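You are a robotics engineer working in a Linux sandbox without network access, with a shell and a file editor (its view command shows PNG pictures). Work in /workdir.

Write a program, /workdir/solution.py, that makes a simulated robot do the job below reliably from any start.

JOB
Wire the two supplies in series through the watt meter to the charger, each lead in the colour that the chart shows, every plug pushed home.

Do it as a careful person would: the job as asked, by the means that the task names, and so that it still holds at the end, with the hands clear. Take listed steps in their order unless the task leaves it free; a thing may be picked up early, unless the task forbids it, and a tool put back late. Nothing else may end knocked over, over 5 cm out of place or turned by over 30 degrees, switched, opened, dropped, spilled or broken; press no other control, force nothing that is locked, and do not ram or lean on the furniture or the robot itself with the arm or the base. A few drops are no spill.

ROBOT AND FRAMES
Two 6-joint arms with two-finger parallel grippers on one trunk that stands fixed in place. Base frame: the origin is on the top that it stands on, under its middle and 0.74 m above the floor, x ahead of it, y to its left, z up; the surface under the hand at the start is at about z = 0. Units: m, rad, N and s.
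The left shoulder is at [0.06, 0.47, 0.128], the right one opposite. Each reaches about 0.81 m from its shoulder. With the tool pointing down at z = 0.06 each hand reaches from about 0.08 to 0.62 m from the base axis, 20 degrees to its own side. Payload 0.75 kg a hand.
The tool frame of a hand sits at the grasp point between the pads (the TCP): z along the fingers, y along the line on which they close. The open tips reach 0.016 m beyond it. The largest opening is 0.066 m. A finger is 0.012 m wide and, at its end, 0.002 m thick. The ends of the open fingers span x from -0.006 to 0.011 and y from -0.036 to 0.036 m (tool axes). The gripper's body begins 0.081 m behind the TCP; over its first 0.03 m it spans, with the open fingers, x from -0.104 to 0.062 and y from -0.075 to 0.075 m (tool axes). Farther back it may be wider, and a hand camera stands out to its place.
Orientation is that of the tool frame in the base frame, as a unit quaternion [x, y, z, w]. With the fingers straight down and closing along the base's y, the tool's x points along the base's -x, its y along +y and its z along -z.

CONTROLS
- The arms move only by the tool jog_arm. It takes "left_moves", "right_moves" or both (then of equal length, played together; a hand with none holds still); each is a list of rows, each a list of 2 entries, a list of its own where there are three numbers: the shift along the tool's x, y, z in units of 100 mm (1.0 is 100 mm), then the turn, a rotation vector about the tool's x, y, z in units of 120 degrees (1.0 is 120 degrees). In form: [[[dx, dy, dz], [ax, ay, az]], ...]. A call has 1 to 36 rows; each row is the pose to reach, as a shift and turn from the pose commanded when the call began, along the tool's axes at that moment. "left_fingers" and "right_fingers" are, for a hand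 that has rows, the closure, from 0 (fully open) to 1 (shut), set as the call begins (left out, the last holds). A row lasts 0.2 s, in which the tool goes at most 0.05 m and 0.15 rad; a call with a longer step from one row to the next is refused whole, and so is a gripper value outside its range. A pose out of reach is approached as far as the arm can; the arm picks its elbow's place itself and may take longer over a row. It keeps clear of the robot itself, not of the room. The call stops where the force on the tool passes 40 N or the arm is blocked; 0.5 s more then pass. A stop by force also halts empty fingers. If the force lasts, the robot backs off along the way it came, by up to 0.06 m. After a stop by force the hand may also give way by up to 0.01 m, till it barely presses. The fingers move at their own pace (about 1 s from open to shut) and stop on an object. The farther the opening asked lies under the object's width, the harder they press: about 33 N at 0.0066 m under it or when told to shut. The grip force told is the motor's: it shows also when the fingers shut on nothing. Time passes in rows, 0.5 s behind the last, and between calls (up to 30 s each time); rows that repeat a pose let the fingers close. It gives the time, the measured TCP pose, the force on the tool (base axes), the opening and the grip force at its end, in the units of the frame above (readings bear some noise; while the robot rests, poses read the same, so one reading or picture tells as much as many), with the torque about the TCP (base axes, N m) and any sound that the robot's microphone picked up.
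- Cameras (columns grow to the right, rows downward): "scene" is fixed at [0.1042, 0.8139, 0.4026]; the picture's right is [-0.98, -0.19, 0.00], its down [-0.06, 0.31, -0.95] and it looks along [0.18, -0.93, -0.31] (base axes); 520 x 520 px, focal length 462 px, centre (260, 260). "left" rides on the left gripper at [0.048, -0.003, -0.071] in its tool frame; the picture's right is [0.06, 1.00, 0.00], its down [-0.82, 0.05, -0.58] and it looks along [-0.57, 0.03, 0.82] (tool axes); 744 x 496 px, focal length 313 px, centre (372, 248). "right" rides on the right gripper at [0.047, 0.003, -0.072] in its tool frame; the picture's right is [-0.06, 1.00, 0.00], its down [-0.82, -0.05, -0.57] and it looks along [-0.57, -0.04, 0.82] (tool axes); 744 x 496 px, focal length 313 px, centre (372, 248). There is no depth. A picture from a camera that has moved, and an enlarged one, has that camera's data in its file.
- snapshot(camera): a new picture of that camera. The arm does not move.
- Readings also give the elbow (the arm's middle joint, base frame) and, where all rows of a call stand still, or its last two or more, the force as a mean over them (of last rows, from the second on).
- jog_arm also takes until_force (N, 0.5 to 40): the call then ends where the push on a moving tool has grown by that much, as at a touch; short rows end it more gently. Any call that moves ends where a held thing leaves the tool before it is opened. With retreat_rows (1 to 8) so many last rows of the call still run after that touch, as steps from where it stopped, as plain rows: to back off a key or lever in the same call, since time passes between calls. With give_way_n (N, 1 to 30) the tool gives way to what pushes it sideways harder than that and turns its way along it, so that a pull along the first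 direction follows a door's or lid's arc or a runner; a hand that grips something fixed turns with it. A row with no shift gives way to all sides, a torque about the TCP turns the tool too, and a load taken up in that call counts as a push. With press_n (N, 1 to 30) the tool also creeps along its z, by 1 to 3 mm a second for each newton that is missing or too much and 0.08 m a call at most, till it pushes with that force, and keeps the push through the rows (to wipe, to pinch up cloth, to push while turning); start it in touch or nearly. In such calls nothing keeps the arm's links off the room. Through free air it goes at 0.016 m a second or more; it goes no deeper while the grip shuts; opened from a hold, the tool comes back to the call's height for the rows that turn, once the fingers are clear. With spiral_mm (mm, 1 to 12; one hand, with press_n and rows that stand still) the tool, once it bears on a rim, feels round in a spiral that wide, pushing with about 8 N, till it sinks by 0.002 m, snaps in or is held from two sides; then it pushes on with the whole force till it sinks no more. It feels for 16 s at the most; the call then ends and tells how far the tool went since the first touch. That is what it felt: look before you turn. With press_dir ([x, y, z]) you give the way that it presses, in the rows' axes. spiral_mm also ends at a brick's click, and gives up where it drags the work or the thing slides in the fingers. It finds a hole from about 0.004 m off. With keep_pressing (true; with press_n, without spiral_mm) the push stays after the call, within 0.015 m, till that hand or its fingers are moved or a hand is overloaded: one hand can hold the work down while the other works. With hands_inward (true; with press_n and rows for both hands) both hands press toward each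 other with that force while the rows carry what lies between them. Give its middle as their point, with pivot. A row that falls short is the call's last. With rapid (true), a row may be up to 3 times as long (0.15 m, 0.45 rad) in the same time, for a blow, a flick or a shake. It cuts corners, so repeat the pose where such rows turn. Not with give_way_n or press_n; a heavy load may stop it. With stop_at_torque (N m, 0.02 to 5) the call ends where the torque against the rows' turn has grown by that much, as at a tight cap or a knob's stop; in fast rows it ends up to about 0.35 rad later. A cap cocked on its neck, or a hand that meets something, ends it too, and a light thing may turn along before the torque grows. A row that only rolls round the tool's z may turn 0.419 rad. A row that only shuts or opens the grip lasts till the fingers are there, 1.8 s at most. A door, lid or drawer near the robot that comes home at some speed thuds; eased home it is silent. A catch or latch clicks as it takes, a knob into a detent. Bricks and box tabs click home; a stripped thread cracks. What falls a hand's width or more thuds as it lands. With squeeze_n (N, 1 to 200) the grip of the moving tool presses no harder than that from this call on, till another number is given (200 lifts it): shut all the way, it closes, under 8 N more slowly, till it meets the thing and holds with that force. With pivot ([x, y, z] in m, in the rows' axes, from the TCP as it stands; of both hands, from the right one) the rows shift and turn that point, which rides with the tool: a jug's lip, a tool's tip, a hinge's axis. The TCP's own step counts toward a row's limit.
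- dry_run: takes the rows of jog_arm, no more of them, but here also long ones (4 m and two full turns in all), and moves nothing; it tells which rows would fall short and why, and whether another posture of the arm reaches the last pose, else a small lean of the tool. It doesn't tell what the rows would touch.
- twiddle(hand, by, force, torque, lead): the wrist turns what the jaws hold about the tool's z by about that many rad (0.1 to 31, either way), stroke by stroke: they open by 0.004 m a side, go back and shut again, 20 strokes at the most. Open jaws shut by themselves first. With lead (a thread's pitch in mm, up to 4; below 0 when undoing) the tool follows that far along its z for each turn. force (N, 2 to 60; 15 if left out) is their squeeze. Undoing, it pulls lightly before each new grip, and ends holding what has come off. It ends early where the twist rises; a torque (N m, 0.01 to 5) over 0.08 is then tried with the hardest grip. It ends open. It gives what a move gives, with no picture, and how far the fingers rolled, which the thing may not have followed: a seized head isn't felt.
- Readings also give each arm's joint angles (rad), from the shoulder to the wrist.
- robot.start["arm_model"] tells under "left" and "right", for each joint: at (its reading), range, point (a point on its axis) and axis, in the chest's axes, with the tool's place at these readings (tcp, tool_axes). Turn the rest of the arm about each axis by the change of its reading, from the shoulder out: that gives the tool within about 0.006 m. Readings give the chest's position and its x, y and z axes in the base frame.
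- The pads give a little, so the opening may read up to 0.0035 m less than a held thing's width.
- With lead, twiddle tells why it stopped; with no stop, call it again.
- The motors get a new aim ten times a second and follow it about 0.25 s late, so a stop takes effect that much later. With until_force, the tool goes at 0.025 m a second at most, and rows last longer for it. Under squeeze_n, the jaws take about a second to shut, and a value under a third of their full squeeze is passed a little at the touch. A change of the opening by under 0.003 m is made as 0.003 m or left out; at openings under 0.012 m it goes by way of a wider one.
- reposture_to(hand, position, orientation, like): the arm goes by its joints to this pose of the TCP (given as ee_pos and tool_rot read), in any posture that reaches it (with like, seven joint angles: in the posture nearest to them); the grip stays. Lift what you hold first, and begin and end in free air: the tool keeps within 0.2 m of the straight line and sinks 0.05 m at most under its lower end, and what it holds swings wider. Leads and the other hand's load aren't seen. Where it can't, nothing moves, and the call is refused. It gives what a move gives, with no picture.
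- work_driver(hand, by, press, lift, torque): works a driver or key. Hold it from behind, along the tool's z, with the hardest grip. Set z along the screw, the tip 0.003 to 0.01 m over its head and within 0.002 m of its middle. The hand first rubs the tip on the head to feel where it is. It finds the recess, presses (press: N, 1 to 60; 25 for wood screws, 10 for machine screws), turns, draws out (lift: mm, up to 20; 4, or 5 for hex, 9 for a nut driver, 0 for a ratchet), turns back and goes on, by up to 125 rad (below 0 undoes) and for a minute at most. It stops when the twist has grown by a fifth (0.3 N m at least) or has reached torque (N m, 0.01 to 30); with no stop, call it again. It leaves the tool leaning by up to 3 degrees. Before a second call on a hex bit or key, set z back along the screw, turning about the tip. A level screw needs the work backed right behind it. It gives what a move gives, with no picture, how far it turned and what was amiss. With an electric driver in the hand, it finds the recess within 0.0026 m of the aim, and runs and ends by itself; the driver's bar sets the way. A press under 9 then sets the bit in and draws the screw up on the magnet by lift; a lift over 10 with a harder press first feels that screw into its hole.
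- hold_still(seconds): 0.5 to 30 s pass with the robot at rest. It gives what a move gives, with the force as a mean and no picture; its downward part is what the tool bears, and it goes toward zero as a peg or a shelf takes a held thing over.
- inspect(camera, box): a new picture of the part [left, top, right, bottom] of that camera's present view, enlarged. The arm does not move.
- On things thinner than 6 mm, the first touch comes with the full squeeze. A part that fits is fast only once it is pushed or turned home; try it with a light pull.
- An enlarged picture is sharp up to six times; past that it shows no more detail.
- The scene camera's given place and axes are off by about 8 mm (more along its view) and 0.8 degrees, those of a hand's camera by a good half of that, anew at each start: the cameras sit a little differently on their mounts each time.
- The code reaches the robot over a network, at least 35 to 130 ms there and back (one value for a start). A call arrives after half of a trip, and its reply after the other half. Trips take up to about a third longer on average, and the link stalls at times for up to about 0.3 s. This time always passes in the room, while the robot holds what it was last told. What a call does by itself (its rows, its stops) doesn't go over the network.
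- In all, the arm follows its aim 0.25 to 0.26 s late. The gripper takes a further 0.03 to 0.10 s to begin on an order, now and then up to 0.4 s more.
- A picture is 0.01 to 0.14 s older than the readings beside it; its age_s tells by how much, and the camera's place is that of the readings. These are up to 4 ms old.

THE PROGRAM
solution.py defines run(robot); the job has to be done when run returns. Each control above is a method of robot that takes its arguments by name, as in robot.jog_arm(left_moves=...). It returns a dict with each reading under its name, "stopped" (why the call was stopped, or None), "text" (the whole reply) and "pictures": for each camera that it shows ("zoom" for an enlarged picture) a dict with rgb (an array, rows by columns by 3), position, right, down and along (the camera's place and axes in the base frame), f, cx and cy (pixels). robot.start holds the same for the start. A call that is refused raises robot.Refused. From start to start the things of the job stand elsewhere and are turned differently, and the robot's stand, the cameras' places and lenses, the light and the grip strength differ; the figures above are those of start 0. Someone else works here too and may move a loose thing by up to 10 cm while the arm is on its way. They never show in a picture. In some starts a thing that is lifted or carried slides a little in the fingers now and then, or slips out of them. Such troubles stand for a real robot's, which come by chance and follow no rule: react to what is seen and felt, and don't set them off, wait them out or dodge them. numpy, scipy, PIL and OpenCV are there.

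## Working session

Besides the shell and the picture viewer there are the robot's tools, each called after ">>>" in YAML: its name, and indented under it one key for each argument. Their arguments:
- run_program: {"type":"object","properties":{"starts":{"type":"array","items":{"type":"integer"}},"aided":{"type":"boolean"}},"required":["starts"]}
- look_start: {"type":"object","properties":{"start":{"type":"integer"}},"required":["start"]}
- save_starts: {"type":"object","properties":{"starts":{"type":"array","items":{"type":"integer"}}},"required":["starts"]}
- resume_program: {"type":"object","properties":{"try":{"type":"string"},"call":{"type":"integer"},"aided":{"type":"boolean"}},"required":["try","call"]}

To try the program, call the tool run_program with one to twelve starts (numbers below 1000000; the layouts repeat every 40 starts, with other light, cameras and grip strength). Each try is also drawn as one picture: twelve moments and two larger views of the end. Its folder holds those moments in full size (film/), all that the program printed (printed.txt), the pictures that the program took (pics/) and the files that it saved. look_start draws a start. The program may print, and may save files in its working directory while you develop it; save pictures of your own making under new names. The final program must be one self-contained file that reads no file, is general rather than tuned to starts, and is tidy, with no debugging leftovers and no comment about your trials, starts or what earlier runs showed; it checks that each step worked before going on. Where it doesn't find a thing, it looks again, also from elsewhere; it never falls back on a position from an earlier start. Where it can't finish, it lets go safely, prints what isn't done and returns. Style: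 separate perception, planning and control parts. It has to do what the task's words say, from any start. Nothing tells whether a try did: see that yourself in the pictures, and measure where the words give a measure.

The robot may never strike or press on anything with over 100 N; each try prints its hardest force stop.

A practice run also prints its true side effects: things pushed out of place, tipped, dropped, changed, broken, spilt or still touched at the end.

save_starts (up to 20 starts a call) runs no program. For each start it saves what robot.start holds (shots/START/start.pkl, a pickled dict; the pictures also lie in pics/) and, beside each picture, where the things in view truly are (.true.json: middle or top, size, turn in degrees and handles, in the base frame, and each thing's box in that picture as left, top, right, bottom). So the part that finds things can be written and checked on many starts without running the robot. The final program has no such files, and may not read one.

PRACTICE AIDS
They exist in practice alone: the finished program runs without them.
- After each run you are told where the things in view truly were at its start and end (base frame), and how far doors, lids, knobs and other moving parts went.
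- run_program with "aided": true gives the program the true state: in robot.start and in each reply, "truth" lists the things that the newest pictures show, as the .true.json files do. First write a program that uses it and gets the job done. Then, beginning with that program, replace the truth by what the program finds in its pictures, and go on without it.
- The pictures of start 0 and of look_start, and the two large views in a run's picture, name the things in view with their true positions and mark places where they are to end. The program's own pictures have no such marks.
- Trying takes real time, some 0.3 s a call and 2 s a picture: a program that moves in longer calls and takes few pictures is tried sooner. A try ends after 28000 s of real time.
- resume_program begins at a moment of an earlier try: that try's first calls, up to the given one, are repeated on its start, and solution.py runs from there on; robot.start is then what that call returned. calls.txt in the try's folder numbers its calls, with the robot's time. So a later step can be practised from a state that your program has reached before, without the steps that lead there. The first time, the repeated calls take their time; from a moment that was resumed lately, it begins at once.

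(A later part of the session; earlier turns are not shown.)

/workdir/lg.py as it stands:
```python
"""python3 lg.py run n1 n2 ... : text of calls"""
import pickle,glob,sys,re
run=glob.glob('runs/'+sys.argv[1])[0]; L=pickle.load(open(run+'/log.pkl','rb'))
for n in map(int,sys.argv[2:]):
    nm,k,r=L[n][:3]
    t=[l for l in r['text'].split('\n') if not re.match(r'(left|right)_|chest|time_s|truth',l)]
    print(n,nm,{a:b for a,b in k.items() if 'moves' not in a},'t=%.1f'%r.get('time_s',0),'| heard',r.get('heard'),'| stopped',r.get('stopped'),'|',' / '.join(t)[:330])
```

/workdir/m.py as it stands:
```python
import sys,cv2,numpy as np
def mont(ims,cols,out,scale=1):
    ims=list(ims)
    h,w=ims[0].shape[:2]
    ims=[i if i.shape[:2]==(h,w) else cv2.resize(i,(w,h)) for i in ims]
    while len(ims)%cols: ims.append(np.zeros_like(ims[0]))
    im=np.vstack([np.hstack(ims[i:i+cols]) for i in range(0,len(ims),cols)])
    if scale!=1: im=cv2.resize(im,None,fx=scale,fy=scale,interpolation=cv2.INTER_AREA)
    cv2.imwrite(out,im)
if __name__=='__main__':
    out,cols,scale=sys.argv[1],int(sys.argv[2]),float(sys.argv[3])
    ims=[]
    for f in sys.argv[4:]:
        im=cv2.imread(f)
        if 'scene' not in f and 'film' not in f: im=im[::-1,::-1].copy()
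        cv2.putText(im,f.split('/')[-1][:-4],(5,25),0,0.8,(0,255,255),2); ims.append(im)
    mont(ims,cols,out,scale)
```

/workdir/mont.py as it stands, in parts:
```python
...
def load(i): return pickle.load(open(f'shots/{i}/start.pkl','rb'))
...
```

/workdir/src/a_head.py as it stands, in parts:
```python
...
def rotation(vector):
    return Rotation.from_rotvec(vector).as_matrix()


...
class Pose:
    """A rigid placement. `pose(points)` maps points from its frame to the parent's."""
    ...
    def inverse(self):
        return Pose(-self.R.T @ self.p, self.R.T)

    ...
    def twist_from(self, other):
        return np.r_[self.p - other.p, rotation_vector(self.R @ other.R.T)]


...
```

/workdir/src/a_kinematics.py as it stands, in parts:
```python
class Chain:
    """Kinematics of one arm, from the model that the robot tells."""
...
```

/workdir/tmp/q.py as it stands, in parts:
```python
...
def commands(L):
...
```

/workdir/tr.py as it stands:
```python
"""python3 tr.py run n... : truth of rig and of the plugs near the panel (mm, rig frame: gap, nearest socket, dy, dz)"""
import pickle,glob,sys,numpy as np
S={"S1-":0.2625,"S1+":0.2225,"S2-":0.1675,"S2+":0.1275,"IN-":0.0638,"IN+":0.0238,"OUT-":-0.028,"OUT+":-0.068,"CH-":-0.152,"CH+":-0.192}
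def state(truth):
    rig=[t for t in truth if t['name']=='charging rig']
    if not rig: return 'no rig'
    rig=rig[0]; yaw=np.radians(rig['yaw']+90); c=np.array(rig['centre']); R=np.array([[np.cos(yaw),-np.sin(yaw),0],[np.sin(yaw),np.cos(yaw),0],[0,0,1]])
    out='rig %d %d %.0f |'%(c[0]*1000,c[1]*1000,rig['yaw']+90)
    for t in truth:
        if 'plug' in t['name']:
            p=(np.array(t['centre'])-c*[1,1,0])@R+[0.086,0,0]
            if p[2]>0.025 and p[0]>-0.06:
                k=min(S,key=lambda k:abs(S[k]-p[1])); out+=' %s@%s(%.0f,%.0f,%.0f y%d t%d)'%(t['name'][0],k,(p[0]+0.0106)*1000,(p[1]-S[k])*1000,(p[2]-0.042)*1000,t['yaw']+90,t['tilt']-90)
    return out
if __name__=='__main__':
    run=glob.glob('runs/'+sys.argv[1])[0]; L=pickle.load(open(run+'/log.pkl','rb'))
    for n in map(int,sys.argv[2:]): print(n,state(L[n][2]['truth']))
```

```bash
cd /workdir; python3 tr.py 021_start150 427 441 447 470;  python3 tr.py 021_start141 328 348 357 380; python3 tr.py 021_start125 362 382 391
```

```text
427 rig 412 37 0 | b@S1-(-1,1,0 y0 t0) b@IN-(-1,1,0 y-1 t0) r@S2+(-1,1,0 y0 t0) r@IN+(-1,0,0 y0 t0) b@OUT-(-30,2,0 y-1 t0) b@CH-(-3,0,0 y-1 t0)
441 rig 412 37 0 | b@S1-(-1,1,0 y0 t0) b@IN-(-1,1,0 y-1 t0) r@S2+(-1,1,0 y0 t0) r@IN+(-1,0,0 y1 t0) b@OUT-(-5,0,0 y0 t0) b@CH-(-3,0,0 y-1 t0)
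447 rig 412 37 0 | b@S1-(-1,1,0 y0 t0) b@IN-(-1,1,0 y-1 t0) r@S2+(-1,1,0 y0 t0) r@IN+(-1,0,0 y1 t0) b@OUT-(-5,0,0 y-1 t0) b@CH-(-3,0,0 y-1 t0)
470 rig 412 37 0 | b@S1-(-0,1,0 y0 t0) b@IN-(-1,1,0 y-1 t0) r@S2+(-0,1,0 y0 t0) r@IN+(-1,0,0 y1 t0) b@OUT-(-5,0,0 y0 t0) b@CH-(-3,0,0 y-1 t0)
328 rig 457 32 1 | y@S1+(-2,0,0 y1 t0) y@S2-(-1,0,0 y1 t0) r@S2+(-0,0,0 y1 t0) r@IN+(-18,0,5 y1 t0) b@OUT-(-2,1,0 y0 t1) b@CH-(-1,1,0 y0 t0) r@OUT+(-2,-0,0 y1 t0) r@CH+(-3,-0,0 y1 t0)
348 rig 458 32 1 | y@S1+(-3,0,0 y1 t0) y@S2-(-2,0,0 y1 t0) r@S2+(-1,0,0 y1 t0) r@IN+(-6,-0,0 y2 t-1) b@OUT-(-3,1,0 y-1 t1) b@CH-(-2,1,0 y0 t0) r@OUT+(-3,-0,0 y1 t0) r@CH+(-4,-0,0 y1 t0)
357 rig 458 32 1 | y@S1+(-3,0,0 y1 t0) y@S2-(-2,0,0 y1 t0) r@S2+(-1,0,0 y1 t0) r@IN+(-6,-0,0 y2 t-1) b@OUT-(-3,1,0 y-1 t1) b@CH-(-2,1,0 y0 t0) r@OUT+(-3,-0,0 y1 t0) r@CH+(-4,-0,0 y1 t0)
380 rig 458 32 1 | y@S1+(-2,0,0 y1 t0) y@S2-(-2,0,0 y1 t0) r@S2+(-1,0,0 y1 t0) r@IN+(-5,-0,0 y2 t0) b@OUT-(-3,1,0 y-1 t1) b@CH-(-2,1,0 y0 t0) r@OUT+(-3,-0,0 y1 t0) r@CH+(-4,-0,0 y1 t0)
362 rig 451 112 0 | y@S1+(-1,1,0 y0 t0) y@S2-(-1,1,0 y0 t0) b@S1-(-2,-1,0 y1 t0) b@IN-(-1,0,0 y-4 t0) r@S2+(-1,1,0 y1 t0) r@IN+(-1,0,0 y1 t0) b@OUT-(-22,-1,5 y0 t0) b@CH-(-0,0,0 y0 t0)
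382 rig 452 112 0 | y@S1+(-2,1,0 y0 t0) y@S2-(-2,1,0 y0 t0) b@S1-(-3,-1,0 y1 t0) b@IN-(-2,0,0 y-4 t0) r@S2+(-2,-1,0 y1 t0) r@IN+(-2,-1,0 y1 t0) b@OUT-(-4,0,0 y0 t0) b@CH-(-1,0,0 y0 t0)
391 rig 452 112 0 | y@S1+(-2,1,0 y0 t0) y@S2-(-2,1,0 y0 t0) b@S1-(-3,-1,0 y1 t0) b@IN-(-2,0,0 y-4 t0) r@S2+(-2,-1,0 y1 t0) r@IN+(-2,-1,0 y1 t0) b@OUT-(-5,0,0 y0 t0) b@CH-(-1,0,0 y0 t0)
```

```bash
cd /workdir; cat rec.py; cat tmp/q.py; cat src/a_kinematics.py
```

```text
import pickle,time
class Rec:
    """dev only: records the calls"""
    def __init__(s,robot): s._r=robot; s.start=robot.start; s.Refused=robot.Refused; s.log=[('start',{},robot.start)]; s.keep=True
    def __getattr__(s,n):
        def f(**k):
            r=getattr(s._r,n)(**k); s.log.append((n,k,r)); return r
        return f
    def save(s): pickle.dump(s.log,open('log.pkl','wb'))
from dev import *
def commands(L):
    def pose(r,s): return Pose(r[s+'_ee_pos'],Rotation.from_quat(r[s+'_tool_rot']).as_matrix())
    C={s:pose(L[0][2],s) for s in SIDES}; out=[dict(C)]; M=[dict(C)]; last=L[0][2]
    for n,k,r in L[1:]:
        if 'left_ee_pos' in r: last=r
        if n=='jog_arm':
            for s in SIDES:
                if s+'_moves' in k:
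                    a,b=k[s+'_moves'][-1]; C[s]=C[s]@Pose(np.array(a)*.1,rotation(np.array(b)*120*DEG))
            if r['stopped']: C={s:pose(r,s) for s in SIDES}
        out.append(dict(C)); M.append({s:pose(last,s) for s in SIDES})
    return out,M
if __name__=='__main__':
    L=pickle.load(open('runs/020_start53/log.pkl','rb')); C,M=commands(L)
    for i in (260,266,267,268,270,272,277,279,290,300,326,330,338,342,343,346,350,351,352,353,356):
        print(i,*[(C[i][s].twist_from(M[i][s])*np.repeat([1000,1/DEG],3)).round(1) for s in SIDES], np.round(L[i][2].get('right_wrist_force',0)))


class Chain:
    """Kinematics of one arm, from the model that the robot tells."""

    def __init__(self, model, chest):
        self.home = np.array(model["at"])[JOINTS]
        self.limits = np.array(model["range"])[JOINTS]
        self.points = chest(np.array(model["point"])[JOINTS])
        self.axes = unit(np.array(model["axis"])[JOINTS]) @ chest.R.T
        self.tool = chest @ Pose(model["tcp"], Rotation.from_matrix(np.array(model["tool_axes"]).T).as_matrix())

    def links(self, angles):
        """The tool's pose, and each joint's place and axis."""
        carried, points, axes = Pose(), [], []
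        for point, axis, turn in zip(self.points, self.axes, Rotation.from_rotvec(
                self.axes * (angles - self.home)[:, None]).as_matrix()):
            points.append(carried(point))
            axes.append(carried.R @ axis)
            carried = carried @ Pose(point - turn @ point, turn)
        return carried @ self.tool, np.array(points), np.array(axes)

    def forward(self, angles):
        return self.links(angles)[0]

    def jacobian(self, angles, at):
        """Twist of a frame at the point `at`, riding on the tool, for each joint's turn."""
        _, points, axes = self.links(angles)
        return np.vstack([np.cross(axes, at - points).T, axes.T])

    def inverse(self, pose, near):
        """Joint angles for a pose, reached smoothly from `near`. None if there are none."""
        angles = np.array(near, float)
        for _ in range(40):
            tool, points, axes = self.links(angles)
            miss = pose.twist_from(tool)
            if np.abs(miss).max() < 1e-6:
                return angles
            jacobian = np.vstack([np.cross(axes, tool.p - points).T, axes.T])
            step = np.linalg.solve(jacobian.T @ jacobian + 1e-6 * np.eye(6), jacobian.T @ miss)
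            angles += step * min(1.0, 0.35 / np.abs(step).max())
        return None

    def allows(self, angles, margin=0.05):
        """Whether these angles are clear of the joints' ends and of a stretched elbow."""
        return bool(angles is not None and angles[2] > 0.3
                    and np.all((angles > self.limits[:, 0] + margin) & (angles < self.limits[:, 1] - margin)))
```

```bash
cd /workdir; cat > tmp/blk.py <<'E'
import sys; sys.path.insert(0,'tmp')
from dev import *
from q import commands
import re
rows=[]
for run in sorted(glob.glob('runs/021*')):
    L=pickle.load(open(run+'/log.pkl','rb')); C,M=commands(L); st=L[0][2]
    chest=Pose(st["chest position"], np.array(st["chest axes"]).T); ch={s:Chain(st['arm_model'][s],chest) for s in SIDES}
    for i,(n,k,r) in enumerate(L):
        if n!='jog_arm': continue
        for s in SIDES:
            if s+'_moves' not in k: continue
            mv=k[s+'_moves']; row=len(mv)
            if r['stopped']: row=int(re.search(r'row (\d+)',r['stopped']).group(1))
            cs=[C[i-1][s]@Pose(np.array(a)*.1,rotation(np.array(b)*120*DEG)) for a,b in mv]
            c=cs[row-1]; d=c.twist_from(M[i][s])
            if np.linalg.norm(d[:3])>0.05 or r['stopped']:
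                q=np.array(r[s+'_joint angles'])[JOINTS]; qc=ch[s].inverse(c,q)
                rows.append((np.linalg.norm(d[:3])*1000,np.linalg.norm(d[3:])/DEG,run[-3:],i,s[0],'%d/%d'%(row,len(mv)),(r['stopped'] or '')[30:60],(qc-q).round(3) if qc is not None else None,np.round(r[s+'_wrist_force'])))
np.set_printoptions(precision=3)
for x in sorted(rows,key=lambda x:-x[0])[:60]: print('%.0f %.1f'%x[:2],*x[2:])
print()
for x in rows:
    if x[6] and x[0]<60: print('%.0f %.1f'%x[:2],*x[2:])
E
python3 - < tmp/blk.py
```

```text
524 104.3 150 691 l 24/24  [ 0.993 -0.473  1.925 -0.994 -0.897 -0.505] [-1.  1. -0.]
516 56.0 150 845 l 24/24  [-0.337 -0.409  2.107 -0.933 -1.098 -0.414] [ 0. -2.  0.]
509 85.8 150 796 l 27/27  [ 0.246 -0.731 -0.527  0.054  1.595 -0.76 ] [11.  3. 29.]
507 78.6 150 821 l 21/21  [ 0.002 -0.699  2.39  -0.548 -1.054 -1.637] [ 1.  1. -2.]
502 109.0 150 688 l 27/27  [ 0.899 -0.972  2.499 -1.03  -1.03  -1.042] [ 1. -1.  1.]
501 172.7 150 700 l 8/8  [ 1.382 -0.445  1.311 -1.207 -0.601  4.373] [4. 2. 2.]
487 130.1 150 794 l 28/28  [ 1.06  -0.399  0.279 -0.379  0.874 -0.849] [-9.  1.  7.]
480 69.2 150 788 l 20/20  [ 0.46  -0.775 -0.187  0.084  1.063 -0.569] [-3.  3.  2.]
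429 172.7 150 699 l 36/36  [ 1.448 -0.438  1.048 -1.18  -0.48   4.245] [5. 5. 4.]
425 66.4 150 782 l 19/19  [-0.095 -0.597 -0.427  0.389  1.38  -0.892] [-1. -1.  3.]
423 63.9 150 776 l 20/20  [ 0.181 -0.608 -0.34   0.273  1.174 -0.706] [-0. -0.  4.]
419 73.3 150 797 l 2/36 the force on the tool passed i [ 0.191 -0.759 -0.212  0.008  1.227 -0.741] [0. 1. 2.]
407 61.4 150 775 l 31/31  [ 0.173 -0.582 -0.318  0.265  1.113 -0.679] [ 8. -6. -0.]
396 79.0 150 693 l 17/17  [ 1.228 -0.344  0.407 -0.628 -0.243 -0.578] [2. 1. 3.]
386 104.3 150 690 l 36/36  [ 1.157 -0.444  1.106 -0.971 -0.509 -0.982] [-1. -1.  1.]
383 170.5 150 717 l 18/18  [ 0.816  0.031 -1.199 -1.531  0.777 -0.717] [0. 0. 2.]
382 38.1 150 825 l 3/3  [-0.388 -0.071  1.142 -0.349 -0.79  -0.886] [ 0.  1. -3.]
382 38.0 150 824 l 25/25  [-0.388 -0.071  1.14  -0.349 -0.792 -0.883] [-0.  4. -5.]
369 106.9 150 737 l 24/24  [ 0.647 -0.189  0.799 -0.281  0.18  -0.89 ] [-5.  6. -2.]
354 115.3 150 708 l 35/35  [ 1.94   0.74  -0.891  0.009 -0.788  3.726] [ 1. -3.  0.]
346 114.7 150 707 l 24/24  [ 1.926  0.718 -0.875 -0.022 -0.784  3.699] [ 1. -3. -4.]
346 170.2 150 772 l 36/36  [ 1.003 -0.239  0.207 -0.873  0.835 -1.524] [ 7. -6.  0.]
344 42.0 150 752 l 16/16  [ 0.243 -0.599  0.07   0.411  0.532 -0.46 ] [-5.  6. -2.]
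341 168.4 150 773 l 2/2  [ 0.996 -0.243  0.15  -0.885  0.853 -1.511] [ 6. -6.  0.]
333 113.4 150 714 l 25/25  [ 1.185  0.169 -0.066  1.306 -1.392  1.309] [ 0. -0.  3.]
329 158.7 150 760 l 36/36  [ 0.845 -0.582  0.853 -0.728  0.307 -1.511] [-2.  2.  0.]
329 151.7 150 763 l 36/36  [ 0.891 -0.047  0.203 -0.735  0.615 -1.395] [ 2. -3.  4.]
328 159.0 150 761 l 3/3  [ 0.847 -0.565  0.827 -0.749  0.317 -1.498] [ 2. -2.  4.]
328 38.8 150 823 l 36/36  [ 0.012 -0.857  1.911 -0.32  -0.737 -1.008] [ 1. -4.  5.]
322 149.6 150 764 l 3/3  [ 0.886 -0.062  0.145 -0.741  0.631 -1.382] [ 8. -8.  2.]
310 158.8 150 770 l 6/6  [ 0.696 -0.705  0.931 -0.768  0.175 -1.622] [ 1. -1.  3.]
301 145.1 150 758 l 28/28  [ 0.228 -0.642  0.968 -0.317  0.115 -2.041] [-7.  7. -2.]
300 159.5 150 766 l 36/36  [ 0.868 -0.275  0.529 -0.889  0.463 -1.37 ] [ 8. -8.  1.]
300 159.9 150 767 l 2/2  [ 0.864 -0.252  0.499 -0.903  0.488 -1.364] [ 5. -6.  1.]
293 39.3 150 746 l 14/14  [-0.307 -0.427 -0.169  0.698  0.853 -0.782] [-4.  2.  0.]
292 38.8 150 740 l 15/15  [-0.038 -0.458 -0.101  0.547  0.68  -0.591] [-3.  3. -0.]
284 37.9 150 739 l 21/21  [-0.04  -0.451 -0.088  0.536  0.659 -0.582] [ 7. -9.  3.]
280 158.6 150 769 l 36/36  [ 0.588 -0.654  0.75  -0.64   0.234 -1.791] [ 5. -6.  1.]
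257 34.4 150 731 l 13/13  [ 0.164 -0.472  0.126  0.382  0.366 -0.417] [-5.  6. -3.]
246 138.7 150 718 l 36/36  [-0.809 -0.473  1.058  1.381  0.171 -4.139] [ 6. -8.  2.]
246 26.6 150 826 l 12/12  [ 0.287 -0.682  1.571 -0.32  -0.638 -0.556] [-2.  3. -5.]
234 27.1 150 702 l 36/36  [ 0.473 -0.167  0.717 -0.502 -0.876  0.03 ] [ 2. -0. -3.]
228 26.4 150 703 l 32/32  [ 0.84   0.877  0.355 -0.47  -1.07   1.107] [-3. -3. -4.]
228 26.4 150 704 l 3/3  [ 0.818  0.877  0.355 -0.463 -1.061  1.086] [-3. -0. -4.]
217 31.5 150 725 l 14/14  [-0.384 -0.303 -0.114  0.664  0.688 -0.735] [-2.  1.  0.]
214 31.5 150 719 l 27/27  [-0.104 -0.352 -0.043  0.515  0.524 -0.542] [ 6. -8.  2.]
202 40.3 150 833 l 16/16  [-0.705 -0.529  1.061  0.068 -0.4   -0.182] [ 1.  1. -0.]
199 134.6 150 716 l 36/36  [ 0.308 -0.073 -0.368 -0.673  0.567  3.227] [-0.  0. -5.]
172 54.4 150 839 l 16/16  [-0.359 -0.62   1.289 -0.188 -0.782  0.236] [ 0. -1.  0.]
142 16.3 150 706 l 3/3  [ 1.473 -0.106  0.411 -0.304 -0.885  1.362] [ 1.  0. -0.]
142 37.2 150 827 l 14/14  [-0.41  -0.576  1.109 -0.057 -0.518 -0.024] [-1.  1. -1.]
141 16.2 150 705 l 8/8  [ 1.471 -0.104  0.409 -0.304 -0.882  1.358] [ 0. -3. -5.]
111 9.5 150 484 l 4/5 the arm was blocked; the comma [-0.183  0.003 -0.019 -0.092 -0.039 -0.01 ] [ 1. -1. -1.]
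107 9.2 150 507 l 4/5 the arm was blocked; the comma [-0.177  0.001 -0.025 -0.088 -0.033 -0.01 ] [ 1. -0. -1.]
107 9.4 150 461 l 4/5 the arm was blocked; the comma [-0.175  0.001 -0.024 -0.086 -0.034 -0.003] [ 1. -1.  1.]
99 9.0 141 371 l 4/5 the arm was blocked; the comma [-0.163 -0.004 -0.025 -0.089 -0.049 -0.005] [0. 2. 1.]
99 9.0 146 510 r 4/5  the arm was blocked; the comm [-0.162 -0.002 -0.03  -0.08  -0.028 -0.001] [-2. -7. -0.]
97 9.0 141 394 l 4/5 the arm was blocked; the comma [-0.16  -0.002 -0.025 -0.088 -0.052 -0.005] [-1.  4.  1.]
96 7.6 150 815 l 7/7  [-0.188 -0.422  1.012  0.035 -0.513 -0.312] [-0.  2. -4.]
89 7.8 141 417 l 4/5 the arm was blocked; the comma [-0.146 -0.    -0.035 -0.076 -0.033 -0.01 ] [ 2.  2. -0.]

1 0.1 144 48 l 5/5 the held thing left the tool;  [ 0.     0.001  0.001  0.001 -0.003 -0.002] [-1.  1. -1.]
4 0.4 152 327 r 5/5  the held thing left the tool; [ 0.001 -0.005 -0.003  0.009  0.004 -0.003] [ 1. -1. -1.]
```

```bash
cd /workdir; cat > tmp/b2.py <<'E'
import sys; sys.path.insert(0,'tmp')
from dev import *
from q import commands
import re
for run in sorted(glob.glob('runs/021*')):
    L=pickle.load(open(run+'/log.pkl','rb')); C,M=commands(L)
    seen=set()
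    for i,(n,k,r) in enumerate(L):
        t=[l for l in r['text'].split('\n') if not re.match(r'(left|right)_|chest|time_s|truth|(left|right) joints allow|stops so far|heard|stopped in',l)]
        if n=='jog_arm' and t: print(run[-3:],i,t)
E
python3 - < tmp/b2.py | cut -c1-330 | head -70; awk '$1>=670 && $1<=720' runs/021_start150/notes.txt
```

```text
150 647 ["left hand out of reach, approached as far as the arm can: row 3 (row 3: the arm would meet the robot's body; short by 0.012 m and 0.105 rad)"]
150 649 ["left hand out of reach, approached as far as the arm can: row 5 (row 5: the arm would meet the robot's body; short by 0.003 m and 0.0 rad)"]
150 662 ["left hand out of reach, approached as far as the arm can: row 6 (row 6: the arm would meet the robot's body; short by 0.009 m and 0.017 rad)"]
150 676 ["left hand out of reach, approached as far as the arm can: row 7 (row 7: the arm would meet the robot's body; short by 0.01 m and 0.017 rad)"]
150 682 ['left hand out of reach, approached as far as the arm can: row 1 (row 1: the arm is stretched; short by 0.029 m and 0.07 rad)']
150 688 ['left hand out of reach, approached as far as the arm can: row 1 (row 1: the arm is stretched; short by 0.031 m and 0.087 rad)']
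150 690 ['left hand out of reach, approached as far as the arm can: row 8 (row 8: joint 6 at its end (1 is at the shoulder); short by 0.01 m and 0.035 rad)']
150 693 ['left hand out of reach, approached as far as the arm can: row 11 (row 11: joint 6 at its end (1 is at the shoulder); short by 0.038 m and 0.14 rad)']
150 699 ['left hand out of reach, approached as far as the arm can: row 3 (row 3: joint 6 at its end (1 is at the shoulder); short by 0.008 m and 0.035 rad)']
150 702 ['left hand out of reach, approached as far as the arm can: row 8 (row 8: joint 5 at its end (1 is at the shoulder); short by 0.011 m and 0.07 rad)']
150 705 ['left hand out of reach, approached as far as the arm can: row 2 (row 2: joint 5 at its end (1 is at the shoulder); short by 0.008 m and 0.017 rad)']
150 707 ['left hand out of reach, approached as far as the arm can: row 1 (row 1: joint 5 at its end (1 is at the shoulder); short by 0.047 m and 0.07 rad)']
150 714 ['left hand out of reach, approached as far as the arm can: row 20 (row 20: joint 6 at its end (1 is at the shoulder); short by 0.029 m and 0.052 rad)']
150 716 ['left hand out of reach, approached as far as the arm can: row 1 (row 1: joint 6 at its end (1 is at the shoulder); short by 0.005 m and 0.052 rad)']
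150 717 ['left hand out of reach, approached as far as the arm can: row 5 (row 5: joint 6 at its end (1 is at the shoulder); short by 0.014 m and 0.105 rad)']
150 718 ['left hand out of reach, approached as far as the arm can: row 29 (row 29: joint 6 at its end (1 is at the shoulder); short by 0.007 m and 0.07 rad)']
150 719 ['left hand out of reach, approached as far as the arm can: row 1 (row 1: joint 6 at its end (1 is at the shoulder); short by 0.006 m and 0.07 rad)']
150 725 ['left hand out of reach, approached as far as the arm can: row 1 (row 1: joint 6 at its end (1 is at the shoulder); short by 0.027 m and 0.07 rad)']
150 731 ['left hand out of reach, approached as far as the arm can: row 1 (row 1: joint 6 at its end (1 is at the shoulder); short by 0.033 m and 0.07 rad)']
150 737 ['left hand out of reach, approached as far as the arm can: row 1 (row 1: joint 6 at its end (1 is at the shoulder); short by 0.022 m and 0.052 rad)']
150 739 ['left hand out of reach, approached as far as the arm can: row 1 (row 1: joint 6 at its end (1 is at the shoulder); short by 0.016 m and 0.105 rad)']
150 740 ['left hand out of reach, approached as far as the arm can: row 1 (row 1: joint 6 at its end (1 is at the shoulder); short by 0.036 m and 0.087 rad)']
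150 746 ['left hand out of reach, approached as far as the arm can: row 1 (row 1: joint 6 at its end (1 is at the shoulder); short by 0.034 m and 0.087 rad)']
150 752 ['left hand out of reach, approached as far as the arm can: row 1 (row 1: joint 6 at its end (1 is at the shoulder); short by 0.031 m and 0.07 rad)']
150 758 ['left hand out of reach, approached as far as the arm can: row 1 (row 1: joint 6 at its end (1 is at the shoulder); short by 0.009 m and 0.035 rad)']
150 760 ['left hand out of reach, approached as far as the arm can: row 1 (row 1: joint 6 at its end (1 is at the shoulder); short by 0.015 m and 0.122 rad)']
150 763 ['left hand out of reach, approached as far as the arm can: row 1 (row 1: joint 6 at its end (1 is at the shoulder); short by 0.014 m and 0.14 rad)']
150 764 ['left hand out of reach, approached as far as the arm can: row 3 (row 3: joint 6 at its end (1 is at the shoulder); short by 0.007 m and 0.035 rad)']
150 766 ['left hand out of reach, approached as far as the arm can: row 1 (row 1: joint 6 at its end (1 is at the shoulder); short by 0.011 m and 0.122 rad)']
150 769 ['left hand out of reach, approached as far as the arm can: row 1 (row 1: joint 6 at its end (1 is at the shoulder); short by 0.008 m and 0.105 rad)']
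150 772 ['left hand out of reach, approached as far as the arm can: row 4 (row 4: joint 6 at its end (1 is at the shoulder); short by 0.011 m and 0.14 rad)']
150 773 ['left hand out of reach, approached as far as the arm can: row 2 (row 2: joint 6 at its end (1 is at the shoulder); short by 0.007 m and 0.035 rad)']
150 775 ['left hand out of reach, approached as far as the arm can: row 1 (row 1: joint 6 at its end (1 is at the shoulder); short by 0.009 m and 0.105 rad)']
150 776 ['left hand out of reach, approached as far as the arm can: row 1 (row 1: joint 6 at its end (1 is at the shoulder); short by 0.021 m and 0.07 rad)']
150 782 ['left hand out of reach, approached as far as the arm can: row 1 (row 1: joint 6 at its end (1 is at the shoulder); short by 0.022 m and 0.07 rad)']
150 788 ['left hand out of reach, approached as far as the arm can: row 1 (row 1: joint 6 at its end (1 is at the shoulder); short by 0.035 m and 0.087 rad)']
150 794 ['left hand out of reach, approached as far as the arm can: row 2 (row 2: joint 6 at its end (1 is at the shoulder); short by 0.046 m and 0.105 rad)']
150 796 ['left hand out of reach, approached as far as the arm can: row 2 (row 2: joint 6 at its end (1 is at the shoulder); short by 0.017 m and 0.105 rad)']
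150 808 ["left hand out of reach, approached as far as the arm can: row 16 (row 16: the arm would meet the robot's body; short by 0.017 m and 0.0 rad)"]
150 810 ["left hand out of reach, approached as far as the arm can: row 1 (row 1: the arm would meet the robot's body; short by 0.012 m and 0.122 rad)"]
150 815 ['left hand out of reach, approached as far as the arm can: row 2 (row 2: the arm is stretched; short by 0.036 m and 0.087 rad)']
150 821 ['left hand out of reach, approached as far as the arm can: row 1 (row 1: the arm is stretched; short by 0.036 m and 0.122 rad)']
150 823 ['left hand out of reach, approached as far as the arm can: row 1 (row 1: the arm is stretched; short by 0.045 m and 0.105 rad)']
150 826 ['left hand out of reach, approached as far as the arm can: row 5 (row 5: the arm is stretched; short by 0.021 m and 0.035 rad)']
150 827 ['left hand out of reach, approached as far as the arm can: row 1 (row 1: the arm is stretched; short by 0.046 m and 0.087 rad)']
150 833 ['left hand out of reach, approached as far as the arm can: row 1 (row 1: the arm is stretched; short by 0.019 m and 0.087 rad)']
150 839 ['left hand out of reach, approached as far as the arm can: row 3 (row 3: the arm is stretched; short by 0.035 m and 0.122 rad)']
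150 845 ['left hand out of reach, approached as far as the arm can: row 1 (row 1: the arm is stretched; short by 0.015 m and 0.087 rad)']
673 bench True y1.23 y1.22
673 STEP left yellow [110.5 318.0] -177 drag[178. 336.][ 52. -30.] cost 1.91 [0, 0, 0, 0, 20]
676 miss [-13.2 21.5 53.0]
677 cable opening 0
678 SETBACK the lead slipped out of the hand
687 bench True y1.20 y1.08
687 STEP left yellow [115.5 319.0] 3 supply 1 + cost 0.83 [19, 15, 0, 0, 28]
689 close fits [[0.77, 0.57, 0.33], [0.63, 0.05, 0.47]]
689 plug at [-0.9 -2.9 -0.3] [0.4 -1.3 2.9]
691 miss [199.8 -173.2 409.4]
692 close fits [None]
692 SETBACK the plug is not where it was
698 bench True y1.12 y0.95
698 STEP left yellow [115.0 323.0] -175 drag[202. 335.][104.  60.] cost 2.27 [0, 0, 0, 0, 20]
703 miss [-65.6 63.0 193.6]
704 cable opening 0
705 SETBACK the lead slipped out of the hand
713 bench True y0.88 y0.86
713 STEP left yellow [158.5 190.5] -143 drag[202. 214.][ 0. 90.] cost 3.60 [0, 0, 0, 0, 20]
715 SETBACK the cable is not where it was
```

```bash
cd /workdir; grep -E "STEP|SETBACK|CHECK|NOSNAP|AGAIN|RETRY|bench" runs/021_start150/notes.txt | awk '$1<700' | cut -c1-170; echo;  grep -E "STEP|SETBACK|CHECK|NOSNAP|AGAIN|RETRY|bench|pairings" runs/021_start121/notes.txt | cut -c1-170 | head -120
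```

```text
39 bench True b1.29 b1.27 b1.19 b1.12 r1.29 r1.27 r1.25 r1.25 y1.28 y1.28
39 STEP left black [238.0 234.0] 24 meter in - cost 0.50 [19, 15, 0, 0, 28]
67 CHECK meter in -
80 bench True b1.27 b1.14 b1.01 r1.30 r1.27 r1.25 r1.25 y1.19 y0.97
80 STEP left black [190.5 286.5] 72 supply 1 - cost -6.00 [19, 15, 0, 0, 28]
116 CHECK supply 1 -
129 bench True b1.17 b1.12 r1.29 r1.27 r1.26 r1.25 y1.16 y1.12
129 STEP left yellow [227.0 134.0] -40 drag[157. 181.][-60.   0.] cost 1.95 [0, 0, 0, 0, 20]
146 bench True b1.18 b1.15 r1.29 r1.28 r1.26 r1.25 y1.27 y1.24
146 STEP left yellow [132.0 136.0] -90 drag[133. 176.][ 0. 35.] cost 1.79 [0, 0, 0, 0, 20]
162 bench True b1.18 b1.13 r1.29 r1.27 r1.25 r1.25 y1.26 y1.25
162 STEP left yellow [125.5 144.5] -100 drag[130. 194.][-17.  30.] cost 1.87 [0, 0, 0, 0, 20]
178 bench True b1.18 b1.16 r1.30 r1.27 r1.26 r1.26 y1.26 y1.24
178 STEP left yellow [95.5 164.5] -114 drag[109. 202.][-17.  30.] cost 1.81 [0, 0, 0, 0, 20]
194 bench True b1.18 b1.15 r1.29 r1.27 r1.26 r1.25 y1.26 y1.26
194 STEP left yellow [70.0 194.5] -128 drag[ 93. 227.][18. 30.] cost 1.74 [0, 0, 0, 0, 20]
210 bench True b1.17 b1.15 r1.30 r1.28 r1.26 r1.25 y1.26 y1.26
210 STEP left yellow [69.5 203.5] -137 drag[110. 248.][ 0. 35.] cost 1.83 [0, 0, 0, 0, 20]
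226 bench True b1.18 b1.14 r1.30 r1.28 r1.26 r1.25 y1.26 y1.25
226 STEP left yellow [59.5 236.0] -148 drag[108. 270.][30. 17.] cost 1.78 [0, 0, 0, 0, 20]
242 bench True b1.17 b1.10 r1.29 r1.27 r1.26 r1.25 y1.28 y1.25
242 STEP left yellow [73.5 244.5] -157 drag[134. 279.][30. 52.] cost 1.87 [0, 0, 0, 0, 20]
259 bench True b1.16 b1.15 r1.29 r1.27 r1.25 r1.25 y1.27 y1.25
259 STEP left red [253.5 -54.5] 2 supply 2 + cost 1.61 [19, 15, 0, 0, 28]
304 CHECK supply 2 +
317 bench True b1.16 b1.06 r1.29 r1.27 r1.27 y1.26 y1.26
317 STEP left red [216.0 -40.0] -62 meter in + cost -5.84 [19, 15, 0, 0, 28]
347 CHECK meter in +
360 bench True b1.15 b1.14 r1.30 r1.28 y1.26 y1.25
360 STEP right black [221.5 7.5] 5 charger - cost 0.05 [19, 15, 0, 0, 28]
398 CHECK charger -
411 bench True b1.21 r1.29 r1.27 y1.27 y1.26
411 STEP left black [220.0 54.5] 60 meter out - cost -5.33 [25, 27, 0, 0, 21]
442 NOSNAP meter out -
449 AGAIN meter out - 0.00256
472 AGAIN meter out - 0.002419
495 AGAIN meter out - 0.002554
524 bench True r1.29 r1.27 y1.26 y1.25
524 STEP right red [255.0 -159.0] 3 meter out + cost 0.09 [19, 15, 0, 0, 28]
553 CHECK meter out +
566 bench True r1.28 y1.26 y1.25
566 STEP right red [248.5 -188.0] -47 charger + cost -5.92 [19, 15, 0, 0, 28]
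599 CHECK charger +
612 bench True y1.27 y1.25
612 STEP left yellow [87.0 287.0] -162 drag[123. 302.][30. 17.] cost 1.68 [0, 0, 0, 0, 20]
628 bench True y1.25 y1.24
628 STEP left yellow [103.0 294.0] -168 drag[151. 306.][18. 30.] cost 1.73 [0, 0, 0, 0, 20]
644 bench True y1.24 y1.12
644 STEP left yellow [118.5 318.5] 3 supply 1 + cost 0.30 [25, 15, 0, 0, 28]
650 SETBACK the fingers didn't shut on the plug alone
659 bench True y1.23 y1.22
659 STEP left yellow [109.5 318.5] -175 drag[158. 327.][ 52. -30.] cost 1.78 [0, 0, 0, 0, 20]
664 SETBACK the lead slipped out of the hand
673 bench True y1.23 y1.22
673 STEP left yellow [110.5 318.0] -177 drag[178. 336.][ 52. -30.] cost 1.91 [0, 0, 0, 0, 20]
678 SETBACK the lead slipped out of the hand
687 bench True y1.20 y1.08
687 STEP left yellow [115.5 319.0] 3 supply 1 + cost 0.83 [19, 15, 0, 0, 28]
692 SETBACK the plug is not where it was
698 bench True y1.12 y0.95
698 STEP left yellow [115.0 323.0] -175 drag[202. 335.][104.  60.] cost 2.27 [0, 0, 0, 0, 20]

39 pairings black [27.8 27.8 14.9]
39 pairings red [5.1 26.5 23.7]
39 bench True b1.20 b1.19 b1.14 b0.93 r1.30 r1.30 r1.29 r1.29 y1.27 y1.24
39 STEP left black [327.0 209.0] -2 supply 1 - cost 0.09 [19, 15, 0, 0, 28]
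76 CHECK supply 1 -
89 pairings black [29.0 29.0 5.0]
89 pairings red [5.1 26.5 24.1]
89 bench True b1.15 b1.15 b1.13 r1.30 r1.30 r1.29 r1.29 y1.27 y1.24
89 STEP left black [313.0 161.0] -35 meter in - cost -5.91 [19, 15, 0, 0, 28]
118 CHECK meter in -
131 pairings red [5.1 26.5 23.8]
131 bench True b1.19 b1.14 r1.30 r1.30 r1.29 r1.29 y1.27 y1.24
131 STEP left yellow [237.5 86.5] -10 supply 1 + cost 0.23 [19, 15, 0, 0, 28]
161 CHECK supply 1 +
174 pairings red [5.0 26.5 23.8]
174 bench True b1.18 b1.15 r1.30 r1.30 r1.28 r1.25 y1.26
174 STEP left yellow [220.0 37.5] -84 supply 2 - cost -5.68 [19, 15, 0, 0, 28]
205 CHECK supply 2 -
218 pairings red [5.0 26.5 26.4]
218 bench True b1.26 b0.86 r1.29 r1.29 r1.28 r1.28
218 STEP left red [245.0 -76.0] 20 supply 2 + cost 1.40 [25, 15, 0, 0, 28]
261 CHECK supply 2 +
274 pairings red [6.1 31.4 31.4]
274 bench True b1.23 b0.80 r1.30 r1.30 r1.30
274 STEP left red [234.0 89.0] -107 meter in + cost -5.88 [22, 15, 0, 0, 28]
280 SETBACK the fingers didn't shut on the plug alone
289 pairings red [5.9 31.4 31.4]
289 bench True b1.15 b0.81 r1.31 r1.30 r1.30
289 STEP left red [238.0 87.5] -105 meter in + cost -5.33 [19, 15, 0, 0, 28]
316 CHECK meter in +
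329 bench True b1.09 b0.82 r1.30 r1.30
329 STEP right red [287.5 -202.0] -17 meter out + cost 0.04 [19, 15, 0, 0, 28]
359 CHECK meter out +
372 bench True b0.90 b0.79 r1.30
372 STEP right red [260.5 -182.5] -57 charger + cost -5.93 [19, 15, 0, 0, 28]
406 CHECK charger +
419 bench True b0.90 b0.82
419 STEP left black [270.0 65.0] 75 drag[221. 146.][-78.  45.] cost 2.38 [0, 0, 0, 0, 20]
437 bench True b1.22 b1.11
437 STEP left black [194.0 102.0] -60 spot[294. -60.] cost 0.94 [19, 15, 0, 0, 28]
464 bench True b1.26 b1.21
464 STEP right black [267.5 -57.5] -47 charger - cost 0.71 [19, 15, 12, 0, 21]
498 CHECK charger -
511 bench True b1.16
511 STEP left black [237.5 198.5] 90 drag[240.  78.][  -0. -120.] cost -2.56 [0, 0, 0, 0, 20]
516 SETBACK the lead slipped out of the hand
525 bench True b1.12
525 STEP left black [238.0 197.5] 87 drag[242.  57.][  -0. -120.] cost -1.62 [0, 0, 0, 0, 20]
530 SETBACK the lead slipped out of the hand
539 bench True b1.12
539 STEP right black [237.0 197.0] 92 drag[248.  37.][  -0. -120.] cost -0.88 [0, 0, 0, 0, 20]
544 SETBACK the lead slipped out of the hand
553 bench True b1.15
553 STEP left black [236.0 193.5] 93 drag[236.  73.][  -0. -120.] cost -2.25 [0, 0, 0, 0, 20]
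558 SETBACK the lead slipped out of the hand
567 bench True b1.13
567 STEP left black [233.5 192.5] 98 drag[234. 112.][ -60. -104.] cost -3.13 [0, 0, 0, 0, 20]
572 SETBACK the lead slipped out of the hand
581 bench True b1.11
581 STEP right black [231.5 191.5] 96 drag[243.  31.][  -0. -120.] cost -2.68 [0, 0, 0, 0, 20]
586 SETBACK the lead slipped out of the hand
595 bench True b1.19
595 STEP left black [232.5 191.5] 98 drag[237.  70.][  -0. -120.] cost -2.43 [0, 0, 0, 0, 20]
600 SETBACK the lead slipped out of the hand
609 bench True b1.13
609 STEP left black [231.0 189.5] 98 drag[235.  59.][  -0. -120.] cost -2.40 [0, 0, 0, 0, 20]
614 SETBACK the lead slipped out of the hand
623 bench True b1.15
623 STEP right black [231.0 189.5] 98 drag[238.  19.][  -0. -120.] cost -2.21 [0, 0, 0, 0, 20]
628 SETBACK the lead slipped out of the hand
637 bench True b1.13
637 STEP left black [232.5 190.5] 100 drag[235.  79.][  -0. -120.] cost -1.65 [0, 0, 0, 0, 20]
642 SETBACK the lead slipped out of the hand
651 bench True b1.17
651 STEP left black [230.5 190.0] 107 drag[234. 120.][-45. -78.] cost -3.26 [0, 0, 0, 0, 20]
656 SETBACK the lead slipped out of the hand
665 bench True b1.12
665 STEP left black [228.5 189.5] 107 drag[233. 119.][-45. -78.] cost -2.98 [0, 0, 0, 0, 20]
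670 SETBACK the lead slipped out of the hand
679 bench True b1.16
679 STEP left black [230.0 187.5] 102 drag[232.  47.][  -0. -120.] cost -1.76 [0, 0, 0, 0, 20]
684 SETBACK the lead slipped out of the hand
693 bench True b1.09
693 STEP left black [231.5 185.5] 103 drag[234.  95.][-45. -78.] cost -2.58 [0, 0, 0, 0, 20]
698 SETBACK the lead slipped out of the hand
707 bench True b1.15
707 STEP left black [228.5 187.5] 110 drag[235.  87.][ -60. -104.] cost -1.89 [0, 0, 0, 0, 20]
712 SETBACK the lead slipped out of the hand
721 bench True b1.15
721 STEP right black [231.0 187.5] 102 drag[236.  36.][  -0. -120.] cost -1.22 [0, 0, 0, 0, 20]
726 SETBACK the lead slipped out of the hand
735 bench True b1.15
735 STEP right black [232.0 187.0] 103 drag[236.  16.][  -0. -120.] cost -1.27 [0, 0, 0, 0, 20]
740 SETBACK the lead slipped out of the hand
749 bench True b1.13
749 STEP left black [232.0 188.5] 103 drag[233.  57.][  -0. -120.] cost -0.70 [0, 0, 0, 0, 20]
754 SETBACK the lead slipped out of the hand
763 bench True b1.15
763 STEP left black [232.5 188.5] 103 drag[235. 118.][-45. -78.] cost -2.44 [0, 0, 0, 0, 20]
768 SETBACK the lead slipped out of the hand
777 bench True b1.15
777 STEP left black [235.5 189.5] 102 drag[234. 120.][-45. -78.] cost -1.74 [0, 0, 0, 0, 20]
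782 SETBACK the lead slipped out of the hand
791 bench True b1.15
791 STEP left black [235.5 189.5] 100 drag[237. 119.][-45. -78.] cost -1.49 [0, 0, 0, 0, 20]
796 SETBACK the lead slipped out of the hand
805 bench True b1.15
805 STEP left black [235.0 187.5] 103 drag[231.  88.][ -0. -90.] cost -1.52 [0, 0, 0, 0, 20]
810 SETBACK the lead slipped out of the hand
819 bench True b1.19
819 STEP left black [235.5 189.5] 102 drag[234.  28.][  -0. -120.] cost -0.63 [0, 0, 0, 0, 20]
824 SETBACK the lead slipped out of the hand
833 bench True b1.16
833 STEP left black [236.0 188.5] 102 drag[229.  37.][  -0. -120.] cost -0.63 [0, 0, 0, 0, 20]
838 SETBACK the lead slipped out of the hand
```

```bash
cd /workdir; cat mp.py; python3 mp.py 021_start121 39 419 511 567 833; awk '$1>=511 && $1<=530' runs/021_start121/notes.txt;  python3 lg.py 021_start121 514 515 516
```

```text
"""python3 mp.py RUN n1 n2 ... : maps (both halves) stacked two to a row"""
import cv2,glob,sys,numpy as np
run=glob.glob('runs/'+sys.argv[1])[0]; ims=[]
for n in sys.argv[2:]:
    a=cv2.imread(run+'/map%03d.png'%int(n))[60:440]; l,r=a[:,:680],a[:,680:]
    im=np.hstack([l[:,60:500],r[:,180:620]]); cv2.putText(im,n,(5,25),0,.8,(0,0,0),2); cv2.line(im,(440,0),(440,20),(0,0,0)); ims.append(im)
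if len(ims)%2: ims.append(ims[0]*0)
cv2.imwrite('tmp/a.png',np.vstack([np.hstack(ims[k:k+2]) for k in range(0,len(ims),2)]))
511 bench True b1.16
511 STEP left black [237.5 198.5] 90 drag[240.  78.][  -0. -120.] cost -2.56 [0, 0, 0, 0, 20]
514 miss [-0.9 -2.1 1.0]
515 cable opening 0
516 SETBACK the lead slipped out of the hand
525 bench True b1.12
525 STEP left black [238.0 197.5] 87 drag[242.  57.][  -0. -120.] cost -1.62 [0, 0, 0, 0, 20]
528 miss [1.35 -0.95 1.20]
529 cable opening 0
530 SETBACK the lead slipped out of the hand
514 jog_arm {'left_fingers': 0.696969696969697} t=996.5 | heard None | stopped None | left joints allow a turn about the tool's z of: [2.793, -3.316]
515 jog_arm {'left_fingers': 1.0} t=998.1 | heard None | stopped None | left joints allow a turn about the tool's z of: [2.793, -3.316]
516 jog_arm {} t=999.5 | heard None | stopped None | left joints allow a turn about the tool's z of: [2.793, -3.316]
```

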